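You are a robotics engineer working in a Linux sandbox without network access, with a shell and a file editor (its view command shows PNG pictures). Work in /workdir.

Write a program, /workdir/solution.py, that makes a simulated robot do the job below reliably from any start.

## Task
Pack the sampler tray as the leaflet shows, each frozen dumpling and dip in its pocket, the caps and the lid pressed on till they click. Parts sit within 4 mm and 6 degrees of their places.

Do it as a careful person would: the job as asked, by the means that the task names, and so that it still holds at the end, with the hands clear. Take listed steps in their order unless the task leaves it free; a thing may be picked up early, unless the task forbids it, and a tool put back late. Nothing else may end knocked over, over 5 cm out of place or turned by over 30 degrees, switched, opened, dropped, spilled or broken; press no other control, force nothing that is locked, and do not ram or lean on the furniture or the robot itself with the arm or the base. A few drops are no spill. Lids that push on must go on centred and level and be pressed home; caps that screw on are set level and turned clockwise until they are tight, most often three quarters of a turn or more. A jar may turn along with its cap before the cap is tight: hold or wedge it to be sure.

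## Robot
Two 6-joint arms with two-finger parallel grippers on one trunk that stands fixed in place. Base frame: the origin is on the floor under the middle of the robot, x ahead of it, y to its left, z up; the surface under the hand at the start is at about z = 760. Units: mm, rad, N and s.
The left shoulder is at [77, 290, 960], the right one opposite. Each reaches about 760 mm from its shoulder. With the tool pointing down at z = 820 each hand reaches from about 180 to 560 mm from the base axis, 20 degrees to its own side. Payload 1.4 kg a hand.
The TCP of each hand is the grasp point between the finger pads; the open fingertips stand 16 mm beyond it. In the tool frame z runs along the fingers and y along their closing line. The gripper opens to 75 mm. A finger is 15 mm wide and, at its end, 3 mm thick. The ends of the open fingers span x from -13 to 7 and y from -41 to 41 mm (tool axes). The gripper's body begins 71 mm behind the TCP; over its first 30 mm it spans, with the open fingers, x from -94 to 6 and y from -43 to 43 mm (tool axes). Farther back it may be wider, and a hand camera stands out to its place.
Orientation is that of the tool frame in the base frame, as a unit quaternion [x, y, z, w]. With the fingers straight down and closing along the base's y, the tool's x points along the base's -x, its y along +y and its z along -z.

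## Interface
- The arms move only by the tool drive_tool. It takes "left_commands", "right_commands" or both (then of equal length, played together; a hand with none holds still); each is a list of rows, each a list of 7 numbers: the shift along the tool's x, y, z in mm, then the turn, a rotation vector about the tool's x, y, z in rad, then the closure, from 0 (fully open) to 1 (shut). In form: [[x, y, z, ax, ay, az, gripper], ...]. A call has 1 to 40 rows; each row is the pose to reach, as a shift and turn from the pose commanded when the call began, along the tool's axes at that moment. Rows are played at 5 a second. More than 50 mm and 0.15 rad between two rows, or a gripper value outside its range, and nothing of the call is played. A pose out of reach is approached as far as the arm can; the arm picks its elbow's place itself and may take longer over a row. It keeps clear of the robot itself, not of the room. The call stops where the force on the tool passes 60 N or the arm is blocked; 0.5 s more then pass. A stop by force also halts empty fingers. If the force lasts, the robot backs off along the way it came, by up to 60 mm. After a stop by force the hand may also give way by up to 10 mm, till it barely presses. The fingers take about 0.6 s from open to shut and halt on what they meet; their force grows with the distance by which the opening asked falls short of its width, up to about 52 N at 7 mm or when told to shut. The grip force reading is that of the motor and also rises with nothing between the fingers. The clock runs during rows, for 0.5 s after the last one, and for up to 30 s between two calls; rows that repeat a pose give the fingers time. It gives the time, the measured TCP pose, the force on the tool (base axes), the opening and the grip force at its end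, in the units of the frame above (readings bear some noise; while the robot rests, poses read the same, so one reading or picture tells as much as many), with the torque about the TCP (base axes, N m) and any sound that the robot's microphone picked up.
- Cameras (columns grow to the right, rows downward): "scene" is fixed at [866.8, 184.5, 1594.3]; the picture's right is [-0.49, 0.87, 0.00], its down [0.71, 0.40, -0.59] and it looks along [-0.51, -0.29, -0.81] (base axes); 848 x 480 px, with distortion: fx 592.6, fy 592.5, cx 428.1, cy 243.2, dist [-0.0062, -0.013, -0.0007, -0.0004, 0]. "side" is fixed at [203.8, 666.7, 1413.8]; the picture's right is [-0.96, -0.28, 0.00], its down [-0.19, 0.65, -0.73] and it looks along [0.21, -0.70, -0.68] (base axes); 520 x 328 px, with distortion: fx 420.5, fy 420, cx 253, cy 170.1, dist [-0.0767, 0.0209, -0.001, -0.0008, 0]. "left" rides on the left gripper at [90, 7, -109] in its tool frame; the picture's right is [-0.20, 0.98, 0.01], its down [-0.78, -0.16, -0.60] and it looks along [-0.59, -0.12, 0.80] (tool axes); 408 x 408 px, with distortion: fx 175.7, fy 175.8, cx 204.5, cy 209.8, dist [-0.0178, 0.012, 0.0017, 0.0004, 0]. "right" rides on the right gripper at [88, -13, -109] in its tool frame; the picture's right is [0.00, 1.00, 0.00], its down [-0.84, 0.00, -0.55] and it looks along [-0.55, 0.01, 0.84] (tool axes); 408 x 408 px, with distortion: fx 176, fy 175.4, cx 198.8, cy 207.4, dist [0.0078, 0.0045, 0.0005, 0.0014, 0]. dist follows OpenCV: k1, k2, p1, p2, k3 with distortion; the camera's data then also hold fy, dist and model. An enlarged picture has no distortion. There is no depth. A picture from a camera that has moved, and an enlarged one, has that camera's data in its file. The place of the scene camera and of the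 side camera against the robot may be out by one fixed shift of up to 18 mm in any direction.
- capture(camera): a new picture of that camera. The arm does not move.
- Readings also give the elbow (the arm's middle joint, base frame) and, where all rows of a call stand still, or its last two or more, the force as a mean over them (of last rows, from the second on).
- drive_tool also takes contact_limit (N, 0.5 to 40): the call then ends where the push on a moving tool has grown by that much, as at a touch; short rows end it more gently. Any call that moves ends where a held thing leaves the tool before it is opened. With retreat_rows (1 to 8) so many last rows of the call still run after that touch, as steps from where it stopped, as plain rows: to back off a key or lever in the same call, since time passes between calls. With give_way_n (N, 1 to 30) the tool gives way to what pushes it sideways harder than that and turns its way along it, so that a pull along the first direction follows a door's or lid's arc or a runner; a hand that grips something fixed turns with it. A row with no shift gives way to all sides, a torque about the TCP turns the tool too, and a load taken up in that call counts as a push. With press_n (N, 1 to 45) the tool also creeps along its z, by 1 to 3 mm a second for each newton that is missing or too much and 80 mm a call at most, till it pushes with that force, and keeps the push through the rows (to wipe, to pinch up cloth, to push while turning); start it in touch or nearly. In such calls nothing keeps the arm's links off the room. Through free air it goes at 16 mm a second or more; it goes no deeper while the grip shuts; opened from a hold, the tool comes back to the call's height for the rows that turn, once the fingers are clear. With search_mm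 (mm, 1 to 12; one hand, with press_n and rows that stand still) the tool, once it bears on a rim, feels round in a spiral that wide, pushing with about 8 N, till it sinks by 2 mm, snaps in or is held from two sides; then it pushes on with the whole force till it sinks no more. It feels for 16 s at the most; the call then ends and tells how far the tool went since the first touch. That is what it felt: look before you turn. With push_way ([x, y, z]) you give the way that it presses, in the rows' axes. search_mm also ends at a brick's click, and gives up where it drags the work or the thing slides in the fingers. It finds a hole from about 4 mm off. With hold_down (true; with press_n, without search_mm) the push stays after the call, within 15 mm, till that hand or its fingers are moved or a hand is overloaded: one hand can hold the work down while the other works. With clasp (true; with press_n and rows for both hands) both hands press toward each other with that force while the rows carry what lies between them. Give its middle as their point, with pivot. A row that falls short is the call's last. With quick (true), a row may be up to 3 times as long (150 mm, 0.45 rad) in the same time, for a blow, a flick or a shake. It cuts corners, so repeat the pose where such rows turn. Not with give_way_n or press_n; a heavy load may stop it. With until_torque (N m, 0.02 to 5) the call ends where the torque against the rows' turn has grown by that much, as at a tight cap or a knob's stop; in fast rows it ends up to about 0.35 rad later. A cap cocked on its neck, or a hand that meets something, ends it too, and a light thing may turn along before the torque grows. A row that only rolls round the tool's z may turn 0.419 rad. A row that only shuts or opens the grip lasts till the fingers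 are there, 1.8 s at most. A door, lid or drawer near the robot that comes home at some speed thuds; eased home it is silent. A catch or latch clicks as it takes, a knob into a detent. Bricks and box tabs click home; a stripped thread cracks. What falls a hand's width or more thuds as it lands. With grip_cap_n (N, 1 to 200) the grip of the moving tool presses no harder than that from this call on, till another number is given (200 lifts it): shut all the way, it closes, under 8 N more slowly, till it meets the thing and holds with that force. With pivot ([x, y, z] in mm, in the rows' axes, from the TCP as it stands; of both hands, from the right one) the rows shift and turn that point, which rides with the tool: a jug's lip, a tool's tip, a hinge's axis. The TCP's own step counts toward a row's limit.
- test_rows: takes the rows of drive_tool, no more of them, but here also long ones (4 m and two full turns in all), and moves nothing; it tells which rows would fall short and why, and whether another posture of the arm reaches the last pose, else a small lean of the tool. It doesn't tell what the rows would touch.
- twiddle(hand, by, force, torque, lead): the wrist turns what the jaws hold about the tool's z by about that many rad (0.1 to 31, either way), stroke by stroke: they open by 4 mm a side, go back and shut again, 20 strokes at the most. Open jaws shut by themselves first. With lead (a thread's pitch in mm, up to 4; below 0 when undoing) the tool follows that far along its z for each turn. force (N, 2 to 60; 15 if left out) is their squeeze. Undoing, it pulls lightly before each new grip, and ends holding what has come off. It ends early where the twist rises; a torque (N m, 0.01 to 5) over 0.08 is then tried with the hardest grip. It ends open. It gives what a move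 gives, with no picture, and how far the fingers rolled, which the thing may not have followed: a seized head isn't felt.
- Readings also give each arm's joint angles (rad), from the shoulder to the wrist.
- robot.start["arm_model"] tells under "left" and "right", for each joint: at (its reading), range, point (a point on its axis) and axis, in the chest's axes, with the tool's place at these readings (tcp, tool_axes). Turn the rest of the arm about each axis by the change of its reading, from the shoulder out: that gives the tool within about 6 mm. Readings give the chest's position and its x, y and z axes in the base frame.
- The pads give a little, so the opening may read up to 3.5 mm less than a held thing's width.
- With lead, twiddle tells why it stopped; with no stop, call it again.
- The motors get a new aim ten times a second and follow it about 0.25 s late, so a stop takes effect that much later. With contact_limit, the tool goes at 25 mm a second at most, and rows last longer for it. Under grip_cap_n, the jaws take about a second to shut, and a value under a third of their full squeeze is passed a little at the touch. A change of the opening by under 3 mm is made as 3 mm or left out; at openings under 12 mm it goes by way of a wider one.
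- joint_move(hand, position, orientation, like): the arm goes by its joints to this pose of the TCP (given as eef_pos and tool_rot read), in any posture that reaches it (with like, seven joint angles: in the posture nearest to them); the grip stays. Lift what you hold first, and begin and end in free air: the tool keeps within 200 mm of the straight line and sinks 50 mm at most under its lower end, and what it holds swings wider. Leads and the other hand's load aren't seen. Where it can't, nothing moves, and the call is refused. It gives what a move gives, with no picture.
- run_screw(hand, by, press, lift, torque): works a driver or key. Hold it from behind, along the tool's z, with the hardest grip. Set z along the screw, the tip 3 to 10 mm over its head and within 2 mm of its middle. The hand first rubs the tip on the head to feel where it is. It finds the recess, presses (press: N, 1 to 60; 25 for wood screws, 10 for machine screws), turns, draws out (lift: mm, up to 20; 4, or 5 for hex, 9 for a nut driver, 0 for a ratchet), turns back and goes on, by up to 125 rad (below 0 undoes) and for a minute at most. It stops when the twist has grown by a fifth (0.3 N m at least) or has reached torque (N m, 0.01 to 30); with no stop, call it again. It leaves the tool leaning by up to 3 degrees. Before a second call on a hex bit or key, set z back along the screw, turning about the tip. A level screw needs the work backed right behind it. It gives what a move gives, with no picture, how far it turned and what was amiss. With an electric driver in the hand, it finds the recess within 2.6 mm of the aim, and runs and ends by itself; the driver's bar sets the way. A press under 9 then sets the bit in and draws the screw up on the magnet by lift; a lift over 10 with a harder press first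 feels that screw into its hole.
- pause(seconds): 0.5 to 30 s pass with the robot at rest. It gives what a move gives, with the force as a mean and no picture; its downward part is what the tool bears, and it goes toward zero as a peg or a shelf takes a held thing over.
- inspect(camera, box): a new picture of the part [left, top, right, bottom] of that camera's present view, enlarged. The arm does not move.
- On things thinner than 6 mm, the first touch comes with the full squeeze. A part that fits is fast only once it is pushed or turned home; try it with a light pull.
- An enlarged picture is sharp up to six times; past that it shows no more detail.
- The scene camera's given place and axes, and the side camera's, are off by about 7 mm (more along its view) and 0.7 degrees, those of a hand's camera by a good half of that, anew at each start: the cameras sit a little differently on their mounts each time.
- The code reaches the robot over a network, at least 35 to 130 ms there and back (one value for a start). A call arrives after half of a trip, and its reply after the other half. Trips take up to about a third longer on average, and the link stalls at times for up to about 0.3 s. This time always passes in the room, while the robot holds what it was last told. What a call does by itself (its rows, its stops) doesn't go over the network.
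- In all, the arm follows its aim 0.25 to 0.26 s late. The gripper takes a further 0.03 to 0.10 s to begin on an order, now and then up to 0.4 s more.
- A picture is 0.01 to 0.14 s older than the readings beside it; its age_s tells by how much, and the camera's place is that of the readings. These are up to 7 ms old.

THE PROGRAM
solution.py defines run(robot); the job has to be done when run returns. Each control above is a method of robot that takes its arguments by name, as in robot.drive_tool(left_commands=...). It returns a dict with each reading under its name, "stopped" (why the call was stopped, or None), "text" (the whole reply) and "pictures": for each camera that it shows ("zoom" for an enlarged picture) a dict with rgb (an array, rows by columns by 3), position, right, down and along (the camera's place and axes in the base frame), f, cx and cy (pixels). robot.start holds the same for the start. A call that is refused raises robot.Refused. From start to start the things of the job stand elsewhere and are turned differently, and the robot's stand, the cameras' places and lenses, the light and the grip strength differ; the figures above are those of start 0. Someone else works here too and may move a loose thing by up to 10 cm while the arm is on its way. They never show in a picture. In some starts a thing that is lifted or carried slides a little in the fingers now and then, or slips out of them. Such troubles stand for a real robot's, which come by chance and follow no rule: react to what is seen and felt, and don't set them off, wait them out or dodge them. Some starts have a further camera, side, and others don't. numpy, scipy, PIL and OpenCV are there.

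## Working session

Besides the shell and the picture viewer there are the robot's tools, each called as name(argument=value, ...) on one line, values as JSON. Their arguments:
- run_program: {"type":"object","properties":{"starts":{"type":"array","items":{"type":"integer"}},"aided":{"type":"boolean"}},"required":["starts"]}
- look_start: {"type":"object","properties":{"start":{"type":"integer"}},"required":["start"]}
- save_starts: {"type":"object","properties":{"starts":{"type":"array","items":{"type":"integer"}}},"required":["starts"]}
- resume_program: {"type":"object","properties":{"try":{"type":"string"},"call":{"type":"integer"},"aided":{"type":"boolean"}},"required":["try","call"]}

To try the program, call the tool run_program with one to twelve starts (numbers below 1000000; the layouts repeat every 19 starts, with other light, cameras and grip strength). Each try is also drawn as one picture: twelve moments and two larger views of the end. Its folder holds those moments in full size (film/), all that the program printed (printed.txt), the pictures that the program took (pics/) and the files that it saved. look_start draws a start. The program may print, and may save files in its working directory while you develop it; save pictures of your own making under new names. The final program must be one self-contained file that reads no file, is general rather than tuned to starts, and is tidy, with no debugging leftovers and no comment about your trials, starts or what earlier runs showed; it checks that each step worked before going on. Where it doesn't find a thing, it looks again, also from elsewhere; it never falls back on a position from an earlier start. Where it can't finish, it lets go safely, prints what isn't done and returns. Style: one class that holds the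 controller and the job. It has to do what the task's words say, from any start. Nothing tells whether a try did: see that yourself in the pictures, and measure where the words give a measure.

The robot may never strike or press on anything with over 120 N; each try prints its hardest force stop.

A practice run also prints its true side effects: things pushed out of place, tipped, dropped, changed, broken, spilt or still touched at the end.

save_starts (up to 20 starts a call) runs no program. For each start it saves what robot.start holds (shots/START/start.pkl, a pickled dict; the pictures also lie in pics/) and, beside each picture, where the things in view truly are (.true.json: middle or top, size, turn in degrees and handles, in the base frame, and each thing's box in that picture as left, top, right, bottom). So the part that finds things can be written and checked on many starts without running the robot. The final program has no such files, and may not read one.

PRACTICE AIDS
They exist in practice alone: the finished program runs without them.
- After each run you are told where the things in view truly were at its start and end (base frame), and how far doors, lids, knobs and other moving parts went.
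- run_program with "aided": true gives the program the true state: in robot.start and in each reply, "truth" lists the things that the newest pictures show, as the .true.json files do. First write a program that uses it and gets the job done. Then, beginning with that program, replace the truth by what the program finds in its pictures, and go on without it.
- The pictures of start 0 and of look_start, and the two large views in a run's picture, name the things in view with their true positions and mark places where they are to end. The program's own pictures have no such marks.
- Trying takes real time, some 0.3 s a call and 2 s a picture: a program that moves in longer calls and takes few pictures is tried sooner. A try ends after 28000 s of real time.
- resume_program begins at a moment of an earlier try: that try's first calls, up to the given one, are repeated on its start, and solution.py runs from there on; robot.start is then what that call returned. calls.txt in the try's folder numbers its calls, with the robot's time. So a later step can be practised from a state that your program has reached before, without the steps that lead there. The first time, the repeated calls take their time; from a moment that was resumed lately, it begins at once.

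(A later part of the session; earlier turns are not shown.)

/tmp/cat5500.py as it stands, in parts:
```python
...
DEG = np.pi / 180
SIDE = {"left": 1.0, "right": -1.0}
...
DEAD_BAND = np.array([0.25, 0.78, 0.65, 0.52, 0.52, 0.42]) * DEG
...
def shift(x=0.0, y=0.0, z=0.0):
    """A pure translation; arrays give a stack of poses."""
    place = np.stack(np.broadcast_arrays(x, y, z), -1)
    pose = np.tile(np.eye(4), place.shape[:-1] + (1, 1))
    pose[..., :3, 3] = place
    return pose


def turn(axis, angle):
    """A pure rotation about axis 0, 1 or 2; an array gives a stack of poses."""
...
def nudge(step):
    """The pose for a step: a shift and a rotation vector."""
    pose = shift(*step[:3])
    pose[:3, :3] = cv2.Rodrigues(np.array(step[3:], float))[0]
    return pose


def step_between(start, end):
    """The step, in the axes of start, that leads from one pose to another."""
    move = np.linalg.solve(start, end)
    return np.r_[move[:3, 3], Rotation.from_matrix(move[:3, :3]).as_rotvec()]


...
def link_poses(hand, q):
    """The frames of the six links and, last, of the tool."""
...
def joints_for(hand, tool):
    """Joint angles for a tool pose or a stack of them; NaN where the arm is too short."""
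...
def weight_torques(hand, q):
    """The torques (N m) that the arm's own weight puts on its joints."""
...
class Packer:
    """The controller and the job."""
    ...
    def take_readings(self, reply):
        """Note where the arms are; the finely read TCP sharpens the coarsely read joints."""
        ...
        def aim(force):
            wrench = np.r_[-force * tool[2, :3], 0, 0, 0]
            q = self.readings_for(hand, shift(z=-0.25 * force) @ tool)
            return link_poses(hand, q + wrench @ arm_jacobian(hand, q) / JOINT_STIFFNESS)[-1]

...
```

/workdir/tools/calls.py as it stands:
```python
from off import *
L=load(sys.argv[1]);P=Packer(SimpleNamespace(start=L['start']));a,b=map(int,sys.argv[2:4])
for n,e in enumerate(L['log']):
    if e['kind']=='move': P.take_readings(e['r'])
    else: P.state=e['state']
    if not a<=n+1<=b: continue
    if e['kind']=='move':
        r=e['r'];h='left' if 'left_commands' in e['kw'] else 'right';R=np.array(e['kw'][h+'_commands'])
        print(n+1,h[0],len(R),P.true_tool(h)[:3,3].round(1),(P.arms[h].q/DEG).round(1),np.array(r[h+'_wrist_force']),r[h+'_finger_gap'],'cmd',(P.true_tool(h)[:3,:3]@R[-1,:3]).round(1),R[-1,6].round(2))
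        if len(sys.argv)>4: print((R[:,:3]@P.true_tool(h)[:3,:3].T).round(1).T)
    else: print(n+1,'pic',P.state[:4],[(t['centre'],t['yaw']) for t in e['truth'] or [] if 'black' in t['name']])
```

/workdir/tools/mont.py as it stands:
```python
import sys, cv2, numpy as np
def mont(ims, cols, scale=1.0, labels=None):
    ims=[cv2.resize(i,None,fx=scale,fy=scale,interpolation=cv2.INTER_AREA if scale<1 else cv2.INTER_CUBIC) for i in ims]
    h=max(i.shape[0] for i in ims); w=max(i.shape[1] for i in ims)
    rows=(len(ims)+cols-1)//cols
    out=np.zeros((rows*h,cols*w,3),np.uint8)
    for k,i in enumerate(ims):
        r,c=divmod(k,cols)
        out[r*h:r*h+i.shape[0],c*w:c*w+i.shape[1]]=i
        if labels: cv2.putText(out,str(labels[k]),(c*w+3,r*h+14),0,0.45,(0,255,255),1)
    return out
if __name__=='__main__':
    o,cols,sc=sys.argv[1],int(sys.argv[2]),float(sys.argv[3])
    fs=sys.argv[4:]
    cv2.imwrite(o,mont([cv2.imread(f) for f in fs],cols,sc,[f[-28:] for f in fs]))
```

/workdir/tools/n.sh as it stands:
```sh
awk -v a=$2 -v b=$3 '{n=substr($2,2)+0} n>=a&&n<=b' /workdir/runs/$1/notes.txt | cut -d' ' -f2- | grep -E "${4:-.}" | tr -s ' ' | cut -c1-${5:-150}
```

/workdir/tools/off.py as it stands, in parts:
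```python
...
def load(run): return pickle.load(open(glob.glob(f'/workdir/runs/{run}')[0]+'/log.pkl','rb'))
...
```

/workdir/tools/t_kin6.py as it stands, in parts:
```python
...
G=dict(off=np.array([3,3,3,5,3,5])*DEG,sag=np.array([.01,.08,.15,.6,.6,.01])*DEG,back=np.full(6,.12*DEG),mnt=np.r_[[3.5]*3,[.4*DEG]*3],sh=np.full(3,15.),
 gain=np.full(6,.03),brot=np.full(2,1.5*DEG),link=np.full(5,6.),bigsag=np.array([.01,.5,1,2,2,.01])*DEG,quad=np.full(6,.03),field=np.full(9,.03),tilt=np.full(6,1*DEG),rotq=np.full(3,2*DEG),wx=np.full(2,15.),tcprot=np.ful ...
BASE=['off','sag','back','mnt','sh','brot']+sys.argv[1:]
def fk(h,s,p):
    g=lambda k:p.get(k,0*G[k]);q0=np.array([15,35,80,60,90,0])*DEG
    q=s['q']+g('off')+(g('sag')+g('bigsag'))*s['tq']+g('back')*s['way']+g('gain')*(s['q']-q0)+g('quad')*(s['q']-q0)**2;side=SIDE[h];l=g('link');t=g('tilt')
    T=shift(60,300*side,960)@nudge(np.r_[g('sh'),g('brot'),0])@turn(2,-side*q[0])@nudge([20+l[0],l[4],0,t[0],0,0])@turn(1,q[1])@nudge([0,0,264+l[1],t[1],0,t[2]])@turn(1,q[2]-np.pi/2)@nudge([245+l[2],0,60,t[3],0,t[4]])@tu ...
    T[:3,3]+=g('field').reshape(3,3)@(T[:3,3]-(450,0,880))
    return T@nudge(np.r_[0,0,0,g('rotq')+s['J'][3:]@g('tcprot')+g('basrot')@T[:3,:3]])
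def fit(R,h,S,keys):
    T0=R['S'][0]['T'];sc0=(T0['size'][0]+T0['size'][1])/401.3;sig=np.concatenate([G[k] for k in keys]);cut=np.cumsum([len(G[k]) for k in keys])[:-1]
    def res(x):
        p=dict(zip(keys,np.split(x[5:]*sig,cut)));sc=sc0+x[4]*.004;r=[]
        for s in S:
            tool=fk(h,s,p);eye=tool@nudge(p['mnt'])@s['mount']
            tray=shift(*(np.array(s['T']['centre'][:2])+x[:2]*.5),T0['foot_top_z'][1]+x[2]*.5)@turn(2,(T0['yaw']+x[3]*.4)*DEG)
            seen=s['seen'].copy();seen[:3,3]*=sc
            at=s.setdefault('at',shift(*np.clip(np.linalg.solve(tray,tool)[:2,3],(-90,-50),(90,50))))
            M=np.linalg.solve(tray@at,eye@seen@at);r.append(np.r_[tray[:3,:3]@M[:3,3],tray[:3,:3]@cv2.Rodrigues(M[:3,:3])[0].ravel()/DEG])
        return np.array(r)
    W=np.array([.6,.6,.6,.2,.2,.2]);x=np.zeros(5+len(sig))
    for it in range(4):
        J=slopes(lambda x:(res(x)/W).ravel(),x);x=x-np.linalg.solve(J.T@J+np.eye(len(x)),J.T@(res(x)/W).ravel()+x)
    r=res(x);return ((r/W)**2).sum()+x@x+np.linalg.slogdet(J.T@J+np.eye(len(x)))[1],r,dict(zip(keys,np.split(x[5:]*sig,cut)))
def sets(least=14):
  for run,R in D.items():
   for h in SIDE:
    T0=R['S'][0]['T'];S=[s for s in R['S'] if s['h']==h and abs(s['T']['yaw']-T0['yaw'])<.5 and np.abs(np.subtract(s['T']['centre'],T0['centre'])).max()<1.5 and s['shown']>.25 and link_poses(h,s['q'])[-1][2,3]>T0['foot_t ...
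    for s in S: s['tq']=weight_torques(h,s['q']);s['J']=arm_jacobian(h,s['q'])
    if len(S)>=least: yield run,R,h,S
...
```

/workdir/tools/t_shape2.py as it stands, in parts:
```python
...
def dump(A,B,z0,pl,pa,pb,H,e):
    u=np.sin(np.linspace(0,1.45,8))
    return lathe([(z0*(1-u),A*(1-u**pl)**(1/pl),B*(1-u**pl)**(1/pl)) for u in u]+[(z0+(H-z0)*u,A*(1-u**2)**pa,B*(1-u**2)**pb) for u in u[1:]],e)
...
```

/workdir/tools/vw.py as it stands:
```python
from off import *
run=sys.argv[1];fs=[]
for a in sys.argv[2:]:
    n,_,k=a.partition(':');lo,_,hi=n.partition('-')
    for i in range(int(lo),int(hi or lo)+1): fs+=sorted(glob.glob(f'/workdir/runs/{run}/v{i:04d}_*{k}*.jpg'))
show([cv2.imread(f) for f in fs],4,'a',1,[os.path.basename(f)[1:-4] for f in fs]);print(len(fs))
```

```bash
cd /workdir/tools && cat > t_kin9.py <<'E'
import t_kin6
from t_kin6 import *
G['off'][:3]=.5*DEG;G['brot'][:]=.3*DEG,.9*DEG
for run,R,h,S in sets():
    if (run[-2:],h) not in(('24','left'),('26','right'),('31','right'),('53','left')): continue
    A=[s for s in S if s['q'][2]>(76 if run[-2:]=='24' else 70 if run[-2:]=='26' else 45)*DEG]
    keys=BASE;T0=R['S'][0]['T'];sc0=(T0['size'][0]+T0['size'][1])/401.3
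    c,r,p=fit(R,h,A,BASE);x=p['x'];print(run,h,len(A),'%.0f'%c,'rms',np.sqrt((r**2).mean(0)),'off',(p['off']/DEG).round(1),'sh',p['sh'].round(1),p['brot']/DEG,x)
    for s in sorted(S,key=lambda s:s['q'][2])[::1+(len(S)>30)][:13]:
        tray=shift(*(np.array(s['T']['centre'][:2])+x[:2]*.5),T0['foot_top_z'][1]+x[2]*.5)@turn(2,(T0['yaw']+x[3]*.4)*DEG)
        seen=s['seen'].copy();seen[:3,3]*=sc0+x[4]*.004
        true=tray@np.linalg.inv(nudge(p['mnt'])@s['mount']@seen);m=fk(h,s,{**p,'sh':np.zeros(3)})
        d=step_between(m,true);R_=m[:3,:3];qm=s['q']+p['off']+p['sag']*s['tq'];m0=link_poses(h,qm)[-1]
        print(s['n'],(s['q']/DEG).round(),'shift',(R_@d[:3]).round(1),(R_@d[3:]/DEG).round(1),'dq',((joints_for(h,m0@nudge(d))-qm)/DEG).round(1),'lin',(np.linalg.solve(s['J'],np.r_[p['sh']@R_,0,0,0])/DEG)[1:4].round(1))
E
sed -i "s/,r,dict(zip(keys,np.split(x\[5:\]\*sig,cut)))/,r,dict(zip(keys,np.split(x[5:]*sig,cut)),x=x[:5])/" t_kin6.py; python t_kin9.py | tr -s ' '
```

```text
016_start24 left 11 144 rms [0.32 0.39 0.49 0.08 0.13 0.12] off [-0.1 0.2 -0. -4.6 1.2 6.9] sh [-20.5 2.7 0.4] [ 0.06 -1.02] [ 0.05 -0.01 -0. -0.32 -0.72]
266 [ 26. 69. 29. 81. 91. -20.] shift [-9.8 0.6 -9.3] [0.3 0.8 0. ] dq [ 0.4 -3.6 9.3 -4.8 -0. 0.4] lin [-16. 31.2 -15.2]
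548 [ 25. 65. 35. 64. 82. -22.] shift [-11.1 1.9 -8.3] [0.3 0.8 0.2] dq [ 0.3 -3.8 9.1 -4.6 0.1 0.5] lin [-11.8 22.7 -10.9]
202 [ 20. 66. 38. 60. 78. -30.] shift [-12.2 1.4 -8.9] [0.3 0.8 0.1] dq [ 0.3 -3.6 8.9 -4.5 0.2 0.4] lin [-10.9 20.9 -10.1]
482 [ 29. 63. 39. 64. 85. -18.] shift [-12.4 2.3 -7.2] [0.2 0.6 0.2] dq [ 0.4 -4. 9.2 -4.6 0.1 0.7] lin [-10.2 19.4 -9.2]
615 [ 23. 67. 39. 47. 80. -22.] shift [-13.5 1.5 -8.8] [ 0.3 0.8 -0. ] dq [ 0.4 -3.9 9.3 -4.6 0.1 0.4] lin [-10.3 20. -9.7]
17 [23. 50. 43. 82. 99. 61.] shift [-14. 1. -5.1] [ 0.2 0.4 -0. ] dq [ 0.6 -4.6 9.3 -4.1 0.1 0.5] lin [-8.6 15.2 -6.4]
484 [ 30. 62. 43. 62. 86. -17.] shift [-14.3 2.1 -5.9] [0.2 0.6 0.1] dq [ 0.5 -4. 8.9 -4.3 0. 0.7] lin [-8.8 16.5 -7.7]
227 [ 21. 62. 45. 56. 80. -27.] shift [-14.1 2.1 -6.9] [0.2 0.7 0.2] dq [ 0.3 -3.9 8.9 -4.3 0.1 0.5] lin [-8.7 16.5 -7.8]
297 [ 26. 58. 53. 76. 83. -23.] shift [-15.7 1.8 -2.8] [0. 0.3 0.1] dq [ 0.6 -4. 8.3 -4. -0.2 0.7] lin [-6.9 12.6 -5.8]
283 [ 26. 54. 56. 75. 83. -25.] shift [-16.2 1.9 -1.7] [0.1 0.2 0.1] dq [ 0.7 -4.3 8.3 -3.9 -0. 0.7] lin [-6.6 11.7 -5.2]
512 [ 17. 52. 59. 68. 83. -31.] shift [-17.6 1.6 -2. ] [-0.2 0.3 -0.1] dq [ 0.4 -4.5 8.6 -3.9 -0.2 0.3] lin [-6.3 11. -4.8]
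19 [ 37. 37. 63. 81. 86. -43.] shift [-20. 2.3 -0.7] [ 0. -0.2 -0. ] dq [ 1.5 -4.9 7.9 -3.2 0.3 1.4] lin [-5.4 8.3 -3. ]
407 [ 20. 49. 66. 64. 80. -27.] shift [-19.8 2.2 -0.4] [-0. -0.1 -0.1] dq [ 0.6 -5. 8.9 -4.1 0.1 0.5] lin [-5.6 9.7 -4.2]
016_start26 right 9 107 rms [0.26 0.22 0.09 0.04 0.04 0.05] off [ 0.2 -0.1 -0.2 -4. 1.2 -0.7] sh [-19.9 0.1 2.2] [-0.06 -0.04] [ 0.04 -0. -0. -0.17 0.13]
224 [11. 70. 26. 79. 89. 92.] shift [-9.1 -5. -4.7] [ 0. -0. -0.2] dq [-0.3 -6.9 14.6 -7.7 -0.1 -0.1] lin [-18.7 36.3 -17.7]
220 [11. 69. 28. 78. 89. 92.] shift [-10.7 -3.9 -3.9] [-0. -0.4 -0.2] dq [-0.2 -7.7 15.9 -8.7 0.1 0. ] lin [-16.1 31. -15. ]
348 [ 16. 66. 35. 71. 77. -77.] shift [-8.4 -3.1 -3.3] [-0.2 0.1 -0.6] dq [ 0. -4.2 8.9 -4.6 0.3 0.6] lin [-11.3 21.3 -10.1]
258 [11. 66. 35. 73. 89. 93.] shift [-12.3 -3.7 -3.2] [-0.1 0.1 -0.3] dq [-0.1 -5.9 12.2 -6.2 0.1 0.2] lin [-11.2 21.1 -9.9]
343 [ 16. 66. 35. 71. 77. -78.] shift [-9. -3.1 -3.4] [-0.2 0.3 -0.5] dq [ 0. -4.1 8.6 -4.3 0.2 0.5] lin [-11. 20.7 -9.8]
253 [11. 66. 36. 72. 88. 93.] shift [-12.4 -3.5 -2.7] [-0. 0.3 -0.3] dq [-0.1 -5.5 11.2 -5.4 -0. 0.2] lin [-10.8 20.3 -9.5]
60 [ 8. 43. 60. 67. 77. 26.] shift [-19.7 -0. 2.3] [-0.1 -0.1 0.1] dq [ 0.4 -5.6 8.9 -3.4 0.2 0.3] lin [-5.9 9.2 -3.4]
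52 [ 8. 42. 63. 69. 63. -53.] shift [-17.7 1.1 2.8] [-0.1 -0.3 0. ] dq [ 0.5 -5.2 8. -3.3 0.2 0.5] lin [-5.6 8.7 -3.3]
62 [23. 39. 71. 58. 97. 22.] shift [-20. 0.4 2.3] [ 0. 0.1 -0. ] dq [ 1.1 -4.4 6.7 -2. 0.3 1. ] lin [-4.7 6.9 -2.1]
50 [ 36. 28. 78. 57. 122. 28.] shift [-20. -0. 2.1] [-0. -0.1 -0. ] dq [ 1.7 -3.6 4.6 -0.1 0.7 1.9] lin [-3.5 4.4 0.1]
346 [32. 9. 88. 75. 96. 31.] shift [-19.5 0.6 2.2] [-0. 0. -0.1] dq [ 2. -3.4 3.3 0.4 0.5 2. ] lin [-3.5 3.2 0.5]
222 [32. 9. 88. 75. 96. 31.] shift [-20.1 0.3 2.3] [0. 0. 0.] dq [ 2. -3.6 3.5 0.3 0.4 2. ] lin [-3.5 3.3 0.5]
256 [32. 9. 88. 75. 96. 31.] shift [-20.1 0. 2.2] [-0. 0. -0.] dq [ 2. -3.6 3.6 0.3 0.4 1.9] lin [-3.5 3.3 0.5]
016_start31 right 11 144 rms [0.34 0.41 0.23 0.07 0.07 0.23] off [-0.2 0.4 -0. 3.2 -0.6 -2.8] sh [11.1 1.2 -4.5] [-0.22 -0.61] [-0.02 -0. 0.01 0.31 0.37]
276 [ 14. 69. 28. 80. 90. 110.] shift [ 1.4 1.4 -7.8] [-0. 0.4 0.2] dq [ 0.1 2.6 -3.4 1.2 -0.1 -0.1] lin [ 9.6 -18.2 8.6]
510 [ 16. 70. 29. 73. 78. 113.] shift [ 2.6 -0. -8. ] [0.1 0.5 0.1] dq [-0.1 4.1 -6.3 2.8 -0.2 -0.2] lin [ 9. -17. 8.]
335 [ 14. 68. 31. 79. 90. 110.] shift [ 3.8 0.5 -6.6] [0.2 0.5 0.2] dq [-0.1 4.6 -7.6 3.4 -0.3 -0.3] lin [ 7.7 -14.4 6.6]
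274 [ 14. 67. 32. 79. 90. 110.] shift [ 3.7 1.4 -7.2] [0.1 0.6 0.1] dq [-0. 5. -8.2 3.8 -0.2 -0.1] lin [ 7.6 -14.1 6.5]
486 [ 16. 67. 33. 73. 79. 113.] shift [ 4.2 1.3 -7.5] [0. 0.5 0.2] dq [-0. 4.9 -8. 3.6 -0.2 -0.2] lin [ 7.2 -13.2 6. ]
599 [15. 58. 33. 77. 76. 55.] shift [ 5.9 0.8 -7.2] [0. 0.5 0.5] dq [-0.1 5.4 -8.9 4. -0.2 -0.6] lin [ 6.5 -11.4 5. ]
52 [22. 61. 35. 65. 87. 45.] shift [ 6.2 1. -6. ] [0.1 0.3 0.1] dq [-0.2 4.3 -7. 2.9 -0.3 -0.3] lin [ 6. -10.7 4.7]
562 [ 24. 57. 51. 50. 57. -53.] shift [11. 1.1 -4.3] [-0.1 -0.1 0. ] dq [-0.3 4.2 -7.1 3.1 0. -0.5] lin [ 4. -6.6 2.8]
589 [ 26. 56. 52. 50. 63. -54.] shift [10.5 1.1 -4.7] [-0.1 0. 0.7] dq [-0.4 4.5 -7.5 3.6 -0.2 -1.2] lin [ 3.8 -6.3 2.7]
381 [ 25. 55. 53. 59. 74. -58.] shift [11.2 1.4 -4.7] [ 0.1 -0.1 0.1] dq [-0.4 4.1 -6.6 2.6 -0.1 -0.5] lin [ 3.8 -6.1 2.5]
42 [ 6. 30. 72. 75. 57. -55.] shift [11.2 1.3 -4.5] [ 0.1 -0. -0.1] dq [-0. 2.8 -3.3 0.4 -0.1 0.1] lin [ 2.8 -3.4 0.6]
50 [ 7. 33. 82. 52. 78. 47.] shift [10.7 0.8 -4.3] [ 0.1 0. -0.1] dq [-0.1 2.7 -3.2 0.6 -0. 0.1] lin [ 2.8 -3.4 0.7]
40 [13. 14. 91. 61. 83. 66.] shift [10.9 1. -4.4] [-0. -0. -0.2] dq [-0.2 2.4 -2.1 -0.3 0. 0. ] lin [ 2.5 -2.3 -0.2]
016_start53 left 7 111 rms [0.19 0.19 0.25 0.07 0.08 0.07] off [0.3 0.1 0. 3.4 2.8 2.2] sh [ 9.5 -5.8 -4.1] [ 0.03 -0.79] [-0.02 0.01 0.01 0.47 -0.41]
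264 [ 33. 73. 29. 34. 61. -44.] shift [ 1. -3.4 -6.9] [-0.1 0.5 0.2] dq [ 0.2 3.3 -5.2 2. -0. 0.6] lin [ 9.6 -18.4 8.8]
233 [ 33. 76. 31. 31. 63. -43.] shift [ 0.3 -4.6 -7.6] [0. 0.5 0.1] dq [ 0.3 3.8 -6.1 2.5 0.1 0.6] lin [ 8.6 -16.6 8. ]
231 [ 33. 72. 31. 35. 63. -42.] shift [ 1.2 -4.7 -7.4] [-0.1 0.6 0.1] dq [ 0.2 3.9 -6.3 2.5 -0.1 0.6] lin [ 8.3 -15.8 7.5]
281 [ 32. 68. 31. 55. 65. -46.] shift [ 1.1 -3.2 -8. ] [0.2 0.5 0.1] dq [ 0.2 3.3 -4.8 1.9 0. 0.3] lin [ 7.9 -14.9 6.9]
291 [ 32. 67. 36. 51. 64. -45.] shift [ 3.9 -2.7 -6.5] [0.1 0.2 0.2] dq [ 0. 3.5 -5.6 2.2 0.1 0.3] lin [ 6.6 -12.2 5.6]
337 [ 28. 66. 37. 45. 61. -45.] shift [ 3. -4.3 -6.9] [-0. 0.4 0.2] dq [ 0.2 3.3 -4.9 1.8 0. 0.5] lin [ 6.3 -11.6 5.2]
25 [ 37. 53. 39. 57. 77. -58.] shift [ 7.4 -5.1 -4.9] [-0.2 0.1 0.1] dq [-0.1 4.4 -7. 2.6 -0.2 0. ] lin [ 5.3 -9.1 3.8]
29 [ 45. 51. 40. 76. 84. -54.] shift [ 9.1 -5.1 -4.8] [-0.2 -0.2 -0.1] dq [-0.3 4.1 -6.4 2.1 -0.1 -0.4] lin [ 4.9 -8.2 3.3]
17 [ 47. 41. 46. 58. 108. 46.] shift [ 9.5 -6.6 -4.4] [ 0.1 -0. 0. ] dq [-0.3 4.3 -6.4 2.1 -0. -0.3] lin [ 3.8 -5.7 1.8]
15 [ 53. 54. 48. 53. 121. 63.] shift [ 9.5 -5.9 -3.7] [0. 0.1 0.1] dq [-0.5 4.4 -7.5 2.9 -0.2 -0.4] lin [ 4. -6.5 2.3]
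19 [ 52. 45. 59. 55. 93. -23.] shift [ 9.3 -5.6 -4.8] [ 0. -0.1 -0.1] dq [-0.4 3.1 -4.4 1.1 -0. -0.5] lin [ 3.3 -5. 1.6]
27 [38. 40. 77. 34. 99. 43.] shift [ 9.6 -6. -3.9] [-0. 0. -0.1] dq [-0.2 2.9 -4.1 1.1 -0.1 -0.2] lin [ 2.9 -4. 1.1]
23 [40. 37. 83. 24. 88. 19.] shift [ 9.7 -5.6 -4.3] [-0. -0. -0.1] dq [-0.2 2.7 -3.5 0.8 -0.2 -0.3] lin [ 2.8 -3.7 1. ]
```

```bash
cd /workdir/tools && cat > t_kin8.py <<'E'
import t_kin6
from t_kin6 import *
G['off'][:3]=.5*DEG;G['brot'][:]=.3*DEG,.9*DEG
def fk2(h,s,p):
    q=s['q']+p['off']+p['sag']*s['tq']+p['back']*s['way'];side=SIDE[h]
    radial=p['sh'][0]*np.cos(q[0])-side*p['sh'][1]*np.sin(q[0])
    room=IN[0]*(q[2]-IN[1]) if radial<0 else OUT[0]*(q[2]-OUT[1])
    k=np.clip(room/(abs(radial)+1e-6),0,1)
    o=shift(60,300*side,960)
    return o@nudge(k*np.r_[p['sh'],p['brot'],0])@np.linalg.inv(o)@link_poses(h,q)[-1]
t_kin6.fk=fk2
A=[x for x in sets() if (x[0][-2:],x[2]) in(('24','left'),('26','right'),('31','right'),('53','left'))]
for IN,OUT in zip([(17,0),(17,.1),(20,.2),(23,.25),(20,.1),(15,0),(18,.15),(21,.15)],[(29,.45),(25,.4),(35,.47),(22,.35),(29,.42),(35,.5),(25,.45),(20,.38)]):
    o=[fit(R,h,S,BASE) for run,R,h,S in A];print(IN,OUT,[round(x[0]) for x in o],[np.sqrt((x[1][:,:3]**2).mean()).round(2).item() for x in o],flush=True)
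for x in o: p=x[2];print(p['off']/DEG,p['sag']/DEG,p['sh'],p['brot']/DEG)
E
sed -i 's/for it in range(4)/for it in range(6)/' t_kin6.py; time python t_kin8.py | tr -s ' '
```

```text
(17, 0) (29, 0.45) [908, 211, 187, 184] [1.26, 0.52, 0.39, 0.56]
(17, 0.1) (25, 0.4) [387, 219, 182, 183] [0.69, 0.52, 0.37, 0.56]
(20, 0.2) (35, 0.47) [595, 217, 191, 186] [0.96, 0.5, 0.42, 0.57]
(23, 0.25) (22, 0.35) [622, 218, 181, 183] [1.0, 0.51, 0.36, 0.57]
(20, 0.1) (29, 0.42) [655, 205, 184, 181] [1.02, 0.48, 0.38, 0.55]
(15, 0) (35, 0.5) [353, 226, 198, 190] [0.62, 0.57, 0.43, 0.58]
(18, 0.15) (25, 0.45) [426, 219, 190, 189] [0.76, 0.51, 0.39, 0.58]
(21, 0.15) (20, 0.38) [604, 209, 184, 191] [0.98, 0.51, 0.37, 0.59]
[-0.11 -0.96 0.4 -6.66 1.2 6.73] [0. 0.14 0.49 0.11 1.13 0. ] [-15.19 0.95 8.02] [-0.12 -1.3 ]
[-0.46 0.25 -0.02 -4.6 1.11 -0.84] [0. 0.03 0.04 0.15 0.42 0. ] [-20.68 7.11 4.78] [-0.02 -0.62]
[-0.24 0.72 0.06 2.73 -0.59 -2.86] [ 0. 0.03 -0.01 0.07 0.37 0. ] [10.18 0.98 -1.47] [-0.14 -0.67]
[ 0.56 0.71 -0.18 3.23 2.82 2.24] [ 0. 0.03 -0.02 0.27 0.17 0. ] [ 9.64 -1.08 -3.43] [-0.15 -0.87]
real	0m31.204s
user	0m31.047s
sys	0m0.042s
```

```bash
cd /workdir
cd tools; sh n.sh 016_start20 500 800 'check |STEP|SETB|tray|FAR|TEXT' 120 | head -70
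```

```text
#503 tray sup 0.89 shown 0.37 sur 1.8 [ 0.9 1.3 -0.4 -0.1 -0.1 0. ] 
#505 tray sup 0.78 shown 0.29 sur 2.5 [ 0.1 0.5 -0.1 0. -0.2 -0.4] 
#517 tray sup 0.86 shown 0.39 sur 2.3 [-0.2 -0.3 -0.7 -0.1 -0.3 0. ] 
#517 check white cap 0.95 [-0.59 0.05 0.56 0.63 0.16 -0. ]
#517 STEP 11 white cap
#530 TEXT None ['heard: snap'] ['heard']
#534 tray sup 0.84 shown 0.42 sur 1.5 [ 0.9 -0.1 -0.4 0. -0.2 -0. ] 
#534 STEP 12 white cap
#547 tray sup 0.78 shown 0.45 sur 2.4 [-0.3 -1.6 -1. -0.1 -0.2 0.1] 
#549 tray sup 0.77 shown 0.39 sur 1.2 [ 0. -0.4 -0.5 -0.1 0. 0.2] 
#561 tray sup 0.78 shown 0.49 sur 1.3 [ 0.7 -0.3 0.1 -0.1 -0.1 0.1] 
#561 check white cap 0.97 [-0.56 -0.01 0.61 0.96 0.01 -0. ]
#561 STEP 12 white cap
#572 TEXT None ['heard: snap'] ['heard']
#576 tray sup 0.79 shown 0.54 sur 1.0 [-0.1 0.1 0.3 0.1 0.1 0.1] 
#576 STEP 13 teal lid
#579 tray sup 0.91 shown 0.97 sur 1.3 [ 0.8 -0.3 -0.6 0.1 0.1 -0.1] 
#580 check white dumpling 0.98 [-1.6 0.87 -0.1 0.82 0.55 -2.04]
#581 check white dumpling 1.0 [ 1.39 -0.18 -0.26 0.38 0.34 0.39]
#582 check white dumpling 1.0 [-2.8 1.47 -0.43 0.64 0.25 3.27]
#583 check green dumpling 0.95 [-1.51 0.22 0. 0.72 0.1 1.36]
#584 check green dumpling 0.93 [ 1.42 -0.05 -0.2 0.07 -0.12 0.32]
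#585 check green dumpling 0.92 [-1.9 -0.21 -0.6 0.54 0.28 0.49]
#586 check purple dumpling 0.82 [ 0.33 -0.41 0.43 -0.03 0.13 1.7 ]
#587 check purple dumpling 0.83 [-2.7 -0.72 -0.19 0. 0.12 -0.34]
#588 check purple dumpling 0.88 [ 0.8 -1.13 -0.31 0.9 -0.12 -0.6 ]
#588 SETBACK
#588 STEP 2 white dumpling
#601 tray sup 0.88 shown 0.58 sur 2.1 [-0.7 0.6 0.9 0.1 0. -0.2] 
#603 tray sup 0.88 shown 0.39 sur 1.2 [ 0.5 0.2 -0. -0.1 0. 0.1] 
#609 tray sup 0.87 shown 0.59 sur 1.8 [-0.1 -0.2 0.8 0. -0. -0.1] 
#609 check white dumpling 1.0 [-1.27 1.11 -0.3 -0.08 0.15 1.39]
#609 STEP 13 teal lid
#611 tray sup 0.90 shown 0.96 sur 1.9 [0.4 1.1 0.5 0.1 0.1 0.1] 
#612 check white dumpling 1.0 [-1.24 1.6 0.35 0.47 -0.39 -2.34]
#613 check white dumpling 1.0 [ 1.44 0.3 0.21 0.42 -0.02 0.54]
#614 check white dumpling 1.0 [-1.83 1.69 -0.49 0.45 0.14 1.39]
#615 check green dumpling 0.97 [-1.45 0.84 0.3 0.16 0.23 1.43]
#616 check green dumpling 0.92 [ 1.21 0.37 0.07 0.03 -0.08 0.44]
#617 check green dumpling 0.95 [-1.78 0.1 -0.08 0.46 -0.4 0.58]
#618 check purple dumpling 0.93 [0.31 0.66 0.03 0.14 0.1 1.69]
#619 check purple dumpling 0.87 [-2.39 -0.04 0.08 0.25 -0.41 -0.89]
#620 check purple dumpling 0.95 [ 0.63 -1.19 0.04 -0. 0.09 -0.82]
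#640 tray sup 0.60 shown 0.79 sur 1.6 [0.1 1.6 0.2 0.1 0.1 0. ] 
#640 tray sup 0.61 shown 0.79 sur 1.1 [0.1 1.6 0.2 0. 0.1 0. ] 
#643 tray sup 0.52 shown 0.82 sur 0.9 [ 0.4 0.6 -0.3 0. 0. 0.1] 
#646 tray sup 0.55 shown 0.35 sur 0.2 [-1.3 0.2 -0.1 -0. 0. 0.1] 
#649 tray sup 0.61 shown 1.00 sur 1.2 [-3.7 -0.9 -0.3 -0. 0.1 0.6] 
#652 tray sup 0.68 shown 0.55 sur 0.9 [-0.9 1.2 0.4 0.1 0.1 0.1] 
#654 tray sup 0.62 shown 0.78 sur 1.9 [ 1.3 1.4 0.3 0.2 0.1 -0.2] 
#654 tray sup 0.62 shown 0.78 sur 1.5 [ 1.3 1.5 0.2 0.2 0.1 -0.1] 
#656 tray sup 0.47 shown 0.70 sur 1.3 [ 0.3 -0.3 0.7 0.1 0.1 0. ] 
#656 tray sup 0.47 shown 0.70 sur 1.4 [ 0.3 -0.3 0.7 0.1 0.1 0. ] 
#668 tray sup 0.49 shown 0.69 sur 3.0 [-0.4 -0.8 0.8 0.2 0.3 0.3] 
#668 tray sup 0.48 shown 0.69 sur 2.6 [-0.4 -0.8 0.8 0.2 0.3 0.3] 
#678 tray sup 0.46 shown 0.69 sur 1.2 [-0.5 -0.3 0.4 0. 0.1 0.2] 
#678 tray sup 0.46 shown 0.69 sur 1.2 [-0.6 -0.3 0.4 0. 0.1 0.2] 
#685 settle 7 [-4.3 1.8 -3.9 -0.4 -0.8 0.1] FAR
#687 tray sup 0.45 shown 0.69 sur 0.8 [-0.5 -1. -0. -0. 0.1 0.2] 
#687 tray sup 0.46 shown 0.69 sur 0.8 [-0.5 -1. -0. -0. 0.1 0.3] 
#695 tray sup 0.46 shown 0.68 sur 1.0 [-0.6 -0.3 0.4 0. 0.1 0.1] 
#695 tray sup 0.46 shown 0.68 sur 1.0 [-0.6 -0.3 0.4 0. 0.1 0.1] 
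#707 tray sup 0.49 shown 0.68 sur 1.3 [-0.6 -0.7 -0.5 -0.1 0.1 0.1] 
#707 tray sup 0.49 shown 0.68 sur 1.3 [-0.6 -0.7 -0.5 -0.1 0.1 0.1] 
#717 SETBACK
#726 STEP 13 teal lid
#729 tray sup 0.91 shown 0.95 sur 2.2 [ 1.3 -2.1 -1.1 -0.1 0.2 -0.1] 
#730 check white dumpling 1.0 [-2.13 0.83 0.07 0.78 -0.1 -2.17]
#731 check white dumpling 1.0 [ 0.76 -0.37 -0.09 0.22 -0.16 0.48]
#732 check white dumpling 1.0 [-2.26 1.22 -0.47 0.35 -0.61 1.35]
```

```bash
cd /workdir/tools; sh n.sh 016_start20 620 680 'MOVE|held|lower|settle|grip|confirm' 150 | head -30; python calls.py 016_start20 653 668 | cut -c1-150; python vw.py 016_start20 579:tray 582 640:tray 656:tray 656:held 668:tray 587 654:held
```

```text
#620 MOVE right [ 578. -325. 768.] yaw 90 lean 0 pitch 24 cost 1.5 to slot
#623 confirm_teallid sup 1.00 shown 1.00 sur 1.0 [-2.2 -2.7 1.7 -0.2 -0. -0.3] sc 0.81 fit-true [-3.3 1.5 0.5] yaw 0 tilt 0
#625 settle 1 [-0.8 -1.4 0.7 -0.1 -0.2 -0.1] 
#626 confirm_teallid sup 0.90 shown 1.00 sur 0.4 [-0.5 0.6 -0.7 -0.1 -0. -0.7] sc 0.82 fit-true [-2.6 1.2 -0.2] yaw -0 tilt 0
#634 settle 7 [-0.8 0.9 -0.9 -0. 0.4 -0. ] 
#635 confirm_teallid sup 0.80 shown 1.00 sur 0.2 [ 0.2 -0.1 -0.3 0. -0. -0.2] sc 0.81 fit-true [-2.8 1.2 -0.5] yaw -1 tilt 0
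#636 gripped 59.2 58.40868530030257 [-0.05 0.06 0.48 0.01 0.01 -0. ]
#638 held_teallid sup 0.93 shown 0.73 sur 2.6 [ 0.5 -1.1 0.9 0.6 -0.1 1. ] sc 0.00 fit-true [-3.8 1.1 0.6] yaw -0 tilt 0
#654 held_teallid sup 0.93 shown 0.72 sur 1.0 [ 0.2 -0.5 0.4 0.2 -0. 0.1] sc 0.00 fit-true [-3.3 -2.6 5.5] yaw -0 tilt 1
#656 held_teallid sup 0.98 shown 0.70 sur 0.4 [-0.2 0.1 0.1 -0. -0.1 -0.4] sc 0.00 fit-true [-4.6 -1.5 7.2] yaw -0 tilt 2
#663 settle 7 [-3.3 2.1 -1. 0.3 0.2 -0.1] 
#664 lower 0 [-0.96 0.71 8.51 0.49 0.22 0.33] [4.8, 4.4, 1.9] 59.2
#665 lower 2 [-0.93 2.56 4.89 0.79 0.14 0.21] [0.7, 1.4, 3.6] 59.2
#666 lower 5 [-1.08 2.33 3.73 0.81 0.22 0.16] [-1.4, -0.3, 4.8] 59.2
#668 held_teallid sup 0.98 shown 0.72 sur 0.5 [ 0.1 -0.4 0.2 0.2 -0. 0.1] sc 0.00 fit-true [-3.8 -0.3 8.5] yaw 0 tilt 3
#673 settle 5 [-0.6 0.4 -0.8 0.2 -0.1 -0.1] 
#674 lower 0 [-1.01 1.94 8.06 0.28 0.04 -0.01] [1.5, 0.7, -0.8] 59.2
#675 lower 2 [-1.08 3.05 5.06 0.74 0.15 0.07] [2.8, 3.1, 4.4] 59.2
#676 lower 5 [-1.25 3.05 4.07 0.71 0.17 0.08] [-1.5, -0.2, 5.4] 59.2
#678 held_teallid sup 0.98 shown 0.70 sur 0.6 [ 0. -0.3 0.2 0.2 0.1 -0.1] sc 0.00 fit-true [-4. -0.7 7.4] yaw -0 tilt 3
653 r 10 [507.7  24.9 881. ] [ 37.6  63.8  29.2  66.  101.2  30.2] [-3.6 -3.  -3. ] 59.2 cmd [200.3  56.6 -97.2] 1.0
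654 pic [510.71  24.25 781.09  -1.4 ] [([510.0, 26.0, 776.0], -80.0)]
655 r 4 [506.1  23.9 843.6] [ 37.5  62.   41.   56.5 100.7  29.9] [ 3.1  3.2 -0.7] 59.2 cmd [  0.3   3.3 -27.4] 1.0
656 pic [510.71  24.25 781.09  -1.4 ] [([510.0, 26.0, 776.0], -80.0)]
657 r 2 [507.4  23.8 843.8] [ 37.6  62.   41.1  56.1 101.   29.4] [-0.3  0.1 -1.7] 59.2 cmd [3.4 1.  3.5] 1.0
658 r 2 [510.3  25.7 847.6] [ 37.6  61.9  40.5  55.9 101.1  29.5] [-1.  -1.7 -1.2] 59.2 cmd [0.8 1.3 1.3] 1.0
659 r 2 [509.3  24.  845.6] [ 37.6  62.9  39.   57.4 101.4  29.5] [-1.1 -1.1 -1.3] 59.2 cmd [ -8.   -7.4 -19.5] 1.0
660 r 2 [513.   28.3 852.3] [ 37.6  62.8  38.   57.1 100.8  29.4] [ 2.5  2.6 -0.8] 59.2 cmd [ 4.9  8.9 20.3] 1.0
661 r 2 [511.2  26.7 852. ] [ 37.6  63.4  36.8  58.6 101.   29.6] [-0.1  0.1 -0.3] 59.2 cmd [ -3.6  -5.6 -14.9] 1.0
662 r 2 [511.8  27.2 848.3] [ 37.6  64.2  36.1  58.8 101.   29.6] [-4.9 -4.1 -1.9] 59.2 cmd [1.3 0.2 0.1] 1.0
663 r 2 [512.   27.4 848.7] [ 37.6  64.2  36.   58.8 101.   29.6] [-1.4 -0.2 -1.2] 59.2 cmd [ 0.3 -0.5  1. ] 1.0
664 r 5 [509.8  25.6 844.7] [ 37.4  60.9  43.2  53.8 100.6  29.2] [4.8 4.4 1.9] 59.2 cmd [ 0.   0.4 -1.5] 1.0
665 r 4 [511.3  25.9 841.1] [ 37.4  61.2  43.6  52.9 101.   29.3] [0.7 1.4 3.6] 59.2 cmd [ -1.8  -4.7 -18.9] 1.0
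666 r 4 [511.   25.9 839.9] [ 37.4  61.   44.2  52.5 100.9  29.4] [-1.4 -0.3  4.8] 59.2 cmd [-1.6  1.7 -3.2] 1.0
667 r 2 [509.3  24.7 845.7] [ 37.7  61.7  41.6  55.4 100.8  29.6] [-1.5 -1.6 -1.3] 59.2 cmd [-2.   6.1 22.7] 1.0
668 pic [510.71  24.25 781.09  -1.4 ] [([510.0, 26.0, 776.0], -80.0)]
8
```

View /workdir/view/a.png

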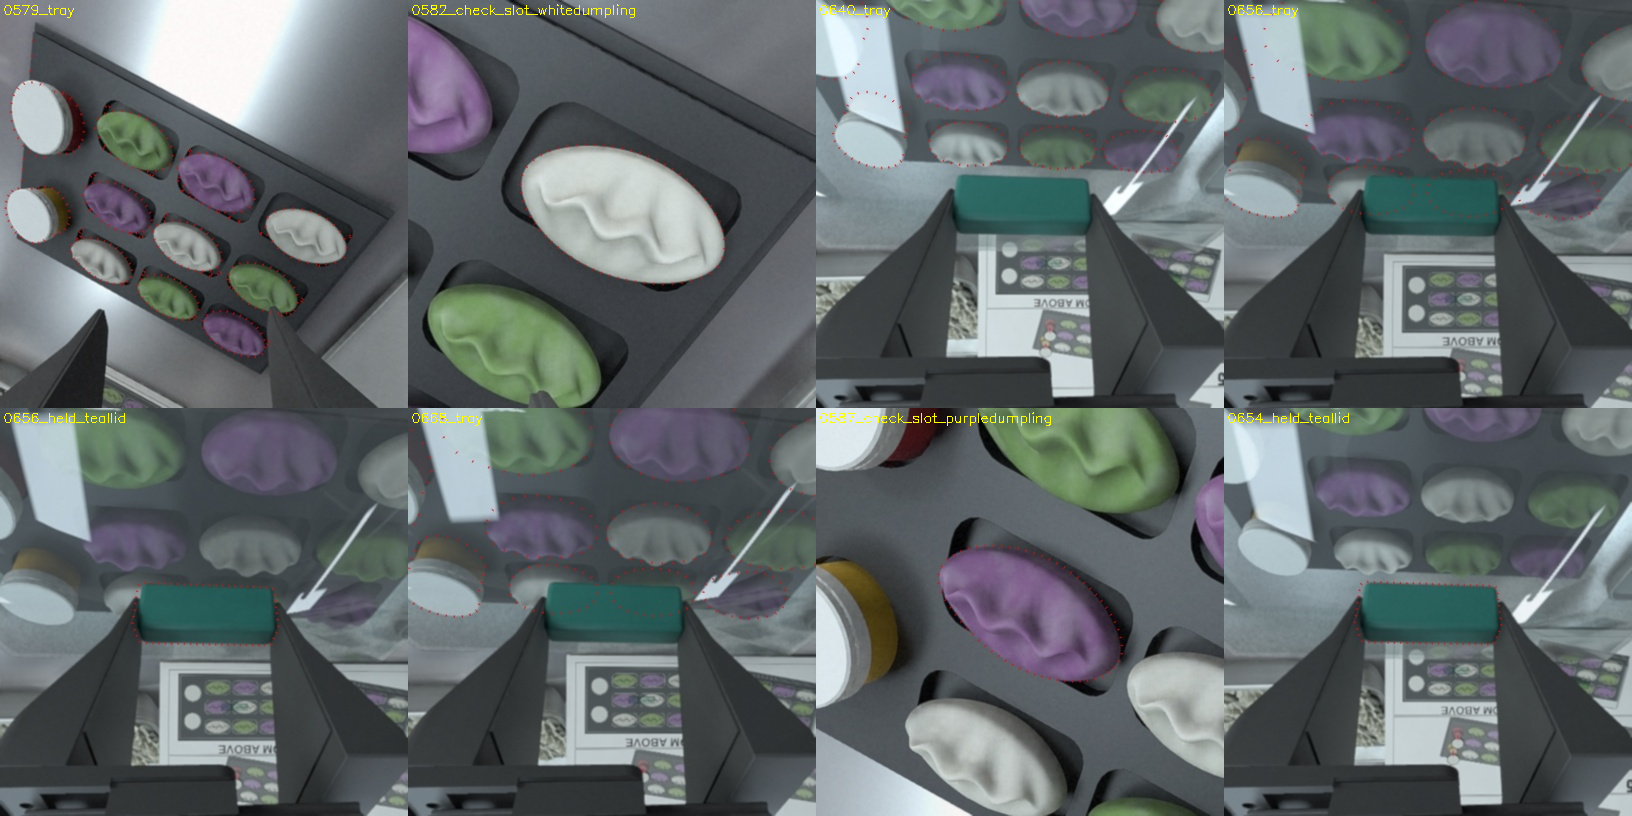

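```bash
cd /workdir/tools; cat > lagdata.py <<'E'
from off import *
out={}
for d in sorted(glob.glob('/workdir/runs/%s_start*'%sys.argv[1])):
    L=load(os.path.basename(d));P=Packer(SimpleNamespace(start=L['start']));R=[]
    for n,e in enumerate(L['log']):
        if e['kind']!='move': continue
        h='left' if 'left_commands' in e['kw'] else 'right';a=P.arms[h];rows=e['kw'][h+'_commands'];q0=a.q;c0=joints_for(h,a.aim)
        C=np.array([joints_for(h,a.aim@nudge(r[:6])) for r in rows]);a.aim=a.aim@nudge(rows[-1][:6]);P.take_readings(e['r'])
        if e['r']['stopped'] or 'out of reach' in e['r']['text']: a.aim=link_poses(h,a.q+DEAD_BAND*a.way*(not e['r']['stopped']))[-1];continue
        R.append(dict(n=n+1,h=h,q0=q0,q=a.q,c0=c0,C=C,gap=a.gap,f=e['r'][h+'_wrist_force'],tq=weight_torques(h,a.q),z=link_poses(h,a.q)[-1][2,3]))
    out[os.path.basename(d)]=R
pickle.dump(out,open('/tmp/lag%s.pkl'%sys.argv[1],'wb'))
E
python lagdata.py 016; cat > lagshow.py <<'E'
from off import *
D=pickle.load(open('/tmp/lag%s.pkl'%sys.argv[1][:3],'rb'))
for r in D[sys.argv[1]]:
    if int(sys.argv[2])<=r['n']<=int(sys.argv[3]): print(r['n'],len(r['C']),'q3 %.0f'%(r['q'][2]/DEG),'dcmd',(r['C'][-1]-r['c0'])[:5]/DEG,'moved',(r['q']-r['q0'])[:5]/DEG,'lag',(r['C'][-1]-r['q'])[:5]/DEG)
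E
python lagshow.py 016_start20 653 677 | tr -s ' '; python lagshow.py 016_start26 225 236 | tr -s ' '
```

```text
653 10 q3 29 dcmd [-12.39 37.32 -35.32 -12.97 0.84] moved [-11.78 37.91 -36.07 -12.27 0. ] lag [-0.32 0.5 -1.6 0.78 0.27]
655 4 q3 41 dcmd [ -0.05 -3.41 13.12 -11.05 -0.96] moved [-0.1 -1.81 11.8 -9.53 -0.47] lag [-0.27 -1.1 -0.28 -0.74 -0.21]
657 2 q3 41 dcmd [ 0.2 -0.27 -0.06 -0.6 1.08] moved [ 0.06 -0.03 0.08 -0.35 0.31] lag [-0.12 -1.35 -0.42 -0.99 0.56]
658 2 q3 41 dcmd [ 0.06 -0.15 0.08 -0.28 0.22] moved [ 0.02 -0.08 -0.6 -0.23 0.09] lag [-0.09 -1.42 0.26 -1.03 0.68]
659 2 q3 39 dcmd [ 0.02 2.33 -0.6 1.69 0.01] moved [ 0.04 1.03 -1.48 1.51 0.28] lag [-0.11 -0.12 1.14 -0.85 0.41]
660 2 q3 38 dcmd [ 0.04 -1.32 -1.48 -0.25 -1. ] moved [-0. -0.18 -1.07 -0.3 -0.62] lag [-0.07 -1.26 0.73 -0.81 0.04]
661 2 q3 37 dcmd [-0. 2.1 -1.07 1.4 0.61] moved [-0.01 0.63 -1.19 1.51 0.23] lag [-0.06 0.21 0.85 -0.91 0.41]
662 2 q3 36 dcmd [-0.01 0.6 -1.19 0.55 0.16] moved [-0.03 0.78 -0.72 0.14 0.01] lag [-0.04 0.03 0.38 -0.5 0.56]
663 2 q3 36 dcmd [-0.03 0.24 -0.72 0.59 0.08] moved [-0.03 0.01 -0.1 0.02 0. ] lag [-0.04 0.25 -0.24 0.07 0.63]
664 5 q3 43 dcmd [-0.33 -3.76 7.95 -6.11 -1.29] moved [-0.13 -3.28 7.25 -4.97 -0.42] lag [-0.24 -0.23 0.46 -1.06 -0.24]
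665 4 q3 44 dcmd [ 0. 1.88 0.39 -0.42 0.82] moved [ 0.01 0.32 0.44 -0.89 0.4 ] lag [-0.25 1.33 0.42 -0.59 0.18]
666 4 q3 44 dcmd [ 0. 0.06 0.57 -0.63 -0.82] moved [-0. -0.22 0.56 -0.45 -0.1 ] lag [-0.24 1.61 0.42 -0.76 -0.54]
667 2 q3 42 dcmd [ 0.53 -0.16 -4.83 4.57 0. ] moved [ 0.22 0.64 -2.63 2.94 -0.11] lag [ 0.07 0.81 -1.77 0.87 -0.43]
669 2 q3 41 dcmd [-0.15 -1.05 1.39 -1.76 1.03] moved [ 0.03 0.03 -0.27 -0.22 0.4 ] lag [-0.1 -0.26 -0.12 -0.67 0.2 ]
670 2 q3 41 dcmd [ 0.03 0.03 -0.27 1.28 -0.75] moved [-0.19 0.01 -0.63 1.14 -0.59] lag [ 0.12 -0.25 0.25 -0.54 0.04]
671 2 q3 40 dcmd [-0.19 1.3 -0.63 -0.58 0.61] moved [ 0.02 0.81 -0.68 -0.33 0.28] lag [-0.09 0.25 0.3 -0.79 0.37]
672 2 q3 40 dcmd [ 0.02 -1.52 -0.68 1.03 0.17] moved [ 0.04 -0.15 -0.2 0.33 0.03] lag [-0.12 -1.12 -0.18 -0.09 0.5 ]
673 2 q3 39 dcmd [ 0.04 1.67 -0.2 0.21 0.08] moved [ 0.05 0.33 -0.58 0.61 0.09] lag [-0.13 0.22 0.2 -0.49 0.49]
674 4 q3 40 dcmd [-0.33 -1.6 3.09 -2.94 -1.15] moved [-0.24 0.16 0.51 -0.96 -0.28] lag [-0.22 -1.54 2.77 -2.47 -0.38]
675 4 q3 42 dcmd [-0. 0.03 0.41 -0.43 0. ] moved [ 0.05 -0.77 2.08 -1.89 0.17] lag [-0.27 -0.75 1.1 -1.01 -0.54]
676 4 q3 42 dcmd [ 0. 1.83 0.59 -0.64 -0. ] moved [-0.05 0.13 0.05 -0.12 -0.08] lag [-0.22 0.95 1.63 -1.52 -0.46]
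677 2 q3 39 dcmd [ 0.52 -0.09 -5.05 4.57 0. ] moved [ 0.28 0.71 -3.27 3.01 -0.06] lag [ 0.02 0.16 -0.14 0.03 -0.39]
225 5 q3 41 dcmd [ 0.6 -2.59 12.21 -10.94 1.84] moved [ 0.06 -2.44 14.85 -11.99 0.63] lag [ 0.36 -0.62 -0.65 -0.07 0.56]
227 2 q3 41 dcmd [-0.33 -0.38 0.68 -0.91 0.07] moved [-0.1 -0.01 0.1 -0.29 -0.01] lag [ 0.13 -0.99 -0.07 -0.69 0.64]
228 2 q3 42 dcmd [-0.1 -0.18 0.1 -0.24 -0.65] moved [-0.02 -0.4 0.68 -0.69 -0.1 ] lag [ 0.06 -0.77 -0.65 -0.24 0.09]
229 2 q3 42 dcmd [-0.02 -0.27 0.68 -0.33 -0.1 ] moved [ 0.02 -0.06 0.24 -0.21 -0.01] lag [ 0.01 -0.97 -0.21 -0.36 -0. ]
230 2 q3 42 dcmd [ 0.02 -0.2 0.24 -0.18 -0.01] moved [-0.02 -0.01 -0. -0. 0. ] lag [ 0.05 -1.17 0.04 -0.53 -0.01]
231 2 q3 42 dcmd [-0.02 -0.14 -0. -0.08 0. ] moved [-0. -0.02 -0.14 0.1 0. ] lag [ 0.04 -1.29 0.17 -0.71 -0.01]
232 2 q3 42 dcmd [-0. -0.09 -0.14 0.52 -0.66] moved [ 0.01 -0.02 0.1 0. -0.12] lag [ 0.02 -1.36 -0.07 -0.19 -0.55]
233 2 q3 42 dcmd [ 0.01 -0.12 0.1 -0.61 0.56] moved [-0.07 -0.3 0.2 -0.4 -0.02] lag [ 0.1 -1.18 -0.17 -0.41 0.02]
234 4 q3 42 dcmd [-0.19 3.14 -0.77 -0.21 -0.94] moved [-0.02 0.41 -0.57 0.39 -0.56] lag [-0.06 1.55 -0.36 -1.02 -0.37]
235 4 q3 43 dcmd [ 0.45 0.1 0.8 -0.36 1.15] moved [ 0.2 0.04 1.07 -0.66 0.28] lag [ 0.18 1.61 -0.63 -0.71 0.51]
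236 4 q3 43 dcmd [-0.45 0.16 -0.18 -0.53 -1.15] moved [-0.26 0.03 -0.02 -0.05 -0.28] lag [-0.01 1.74 -0.79 -1.2 -0.37]
```

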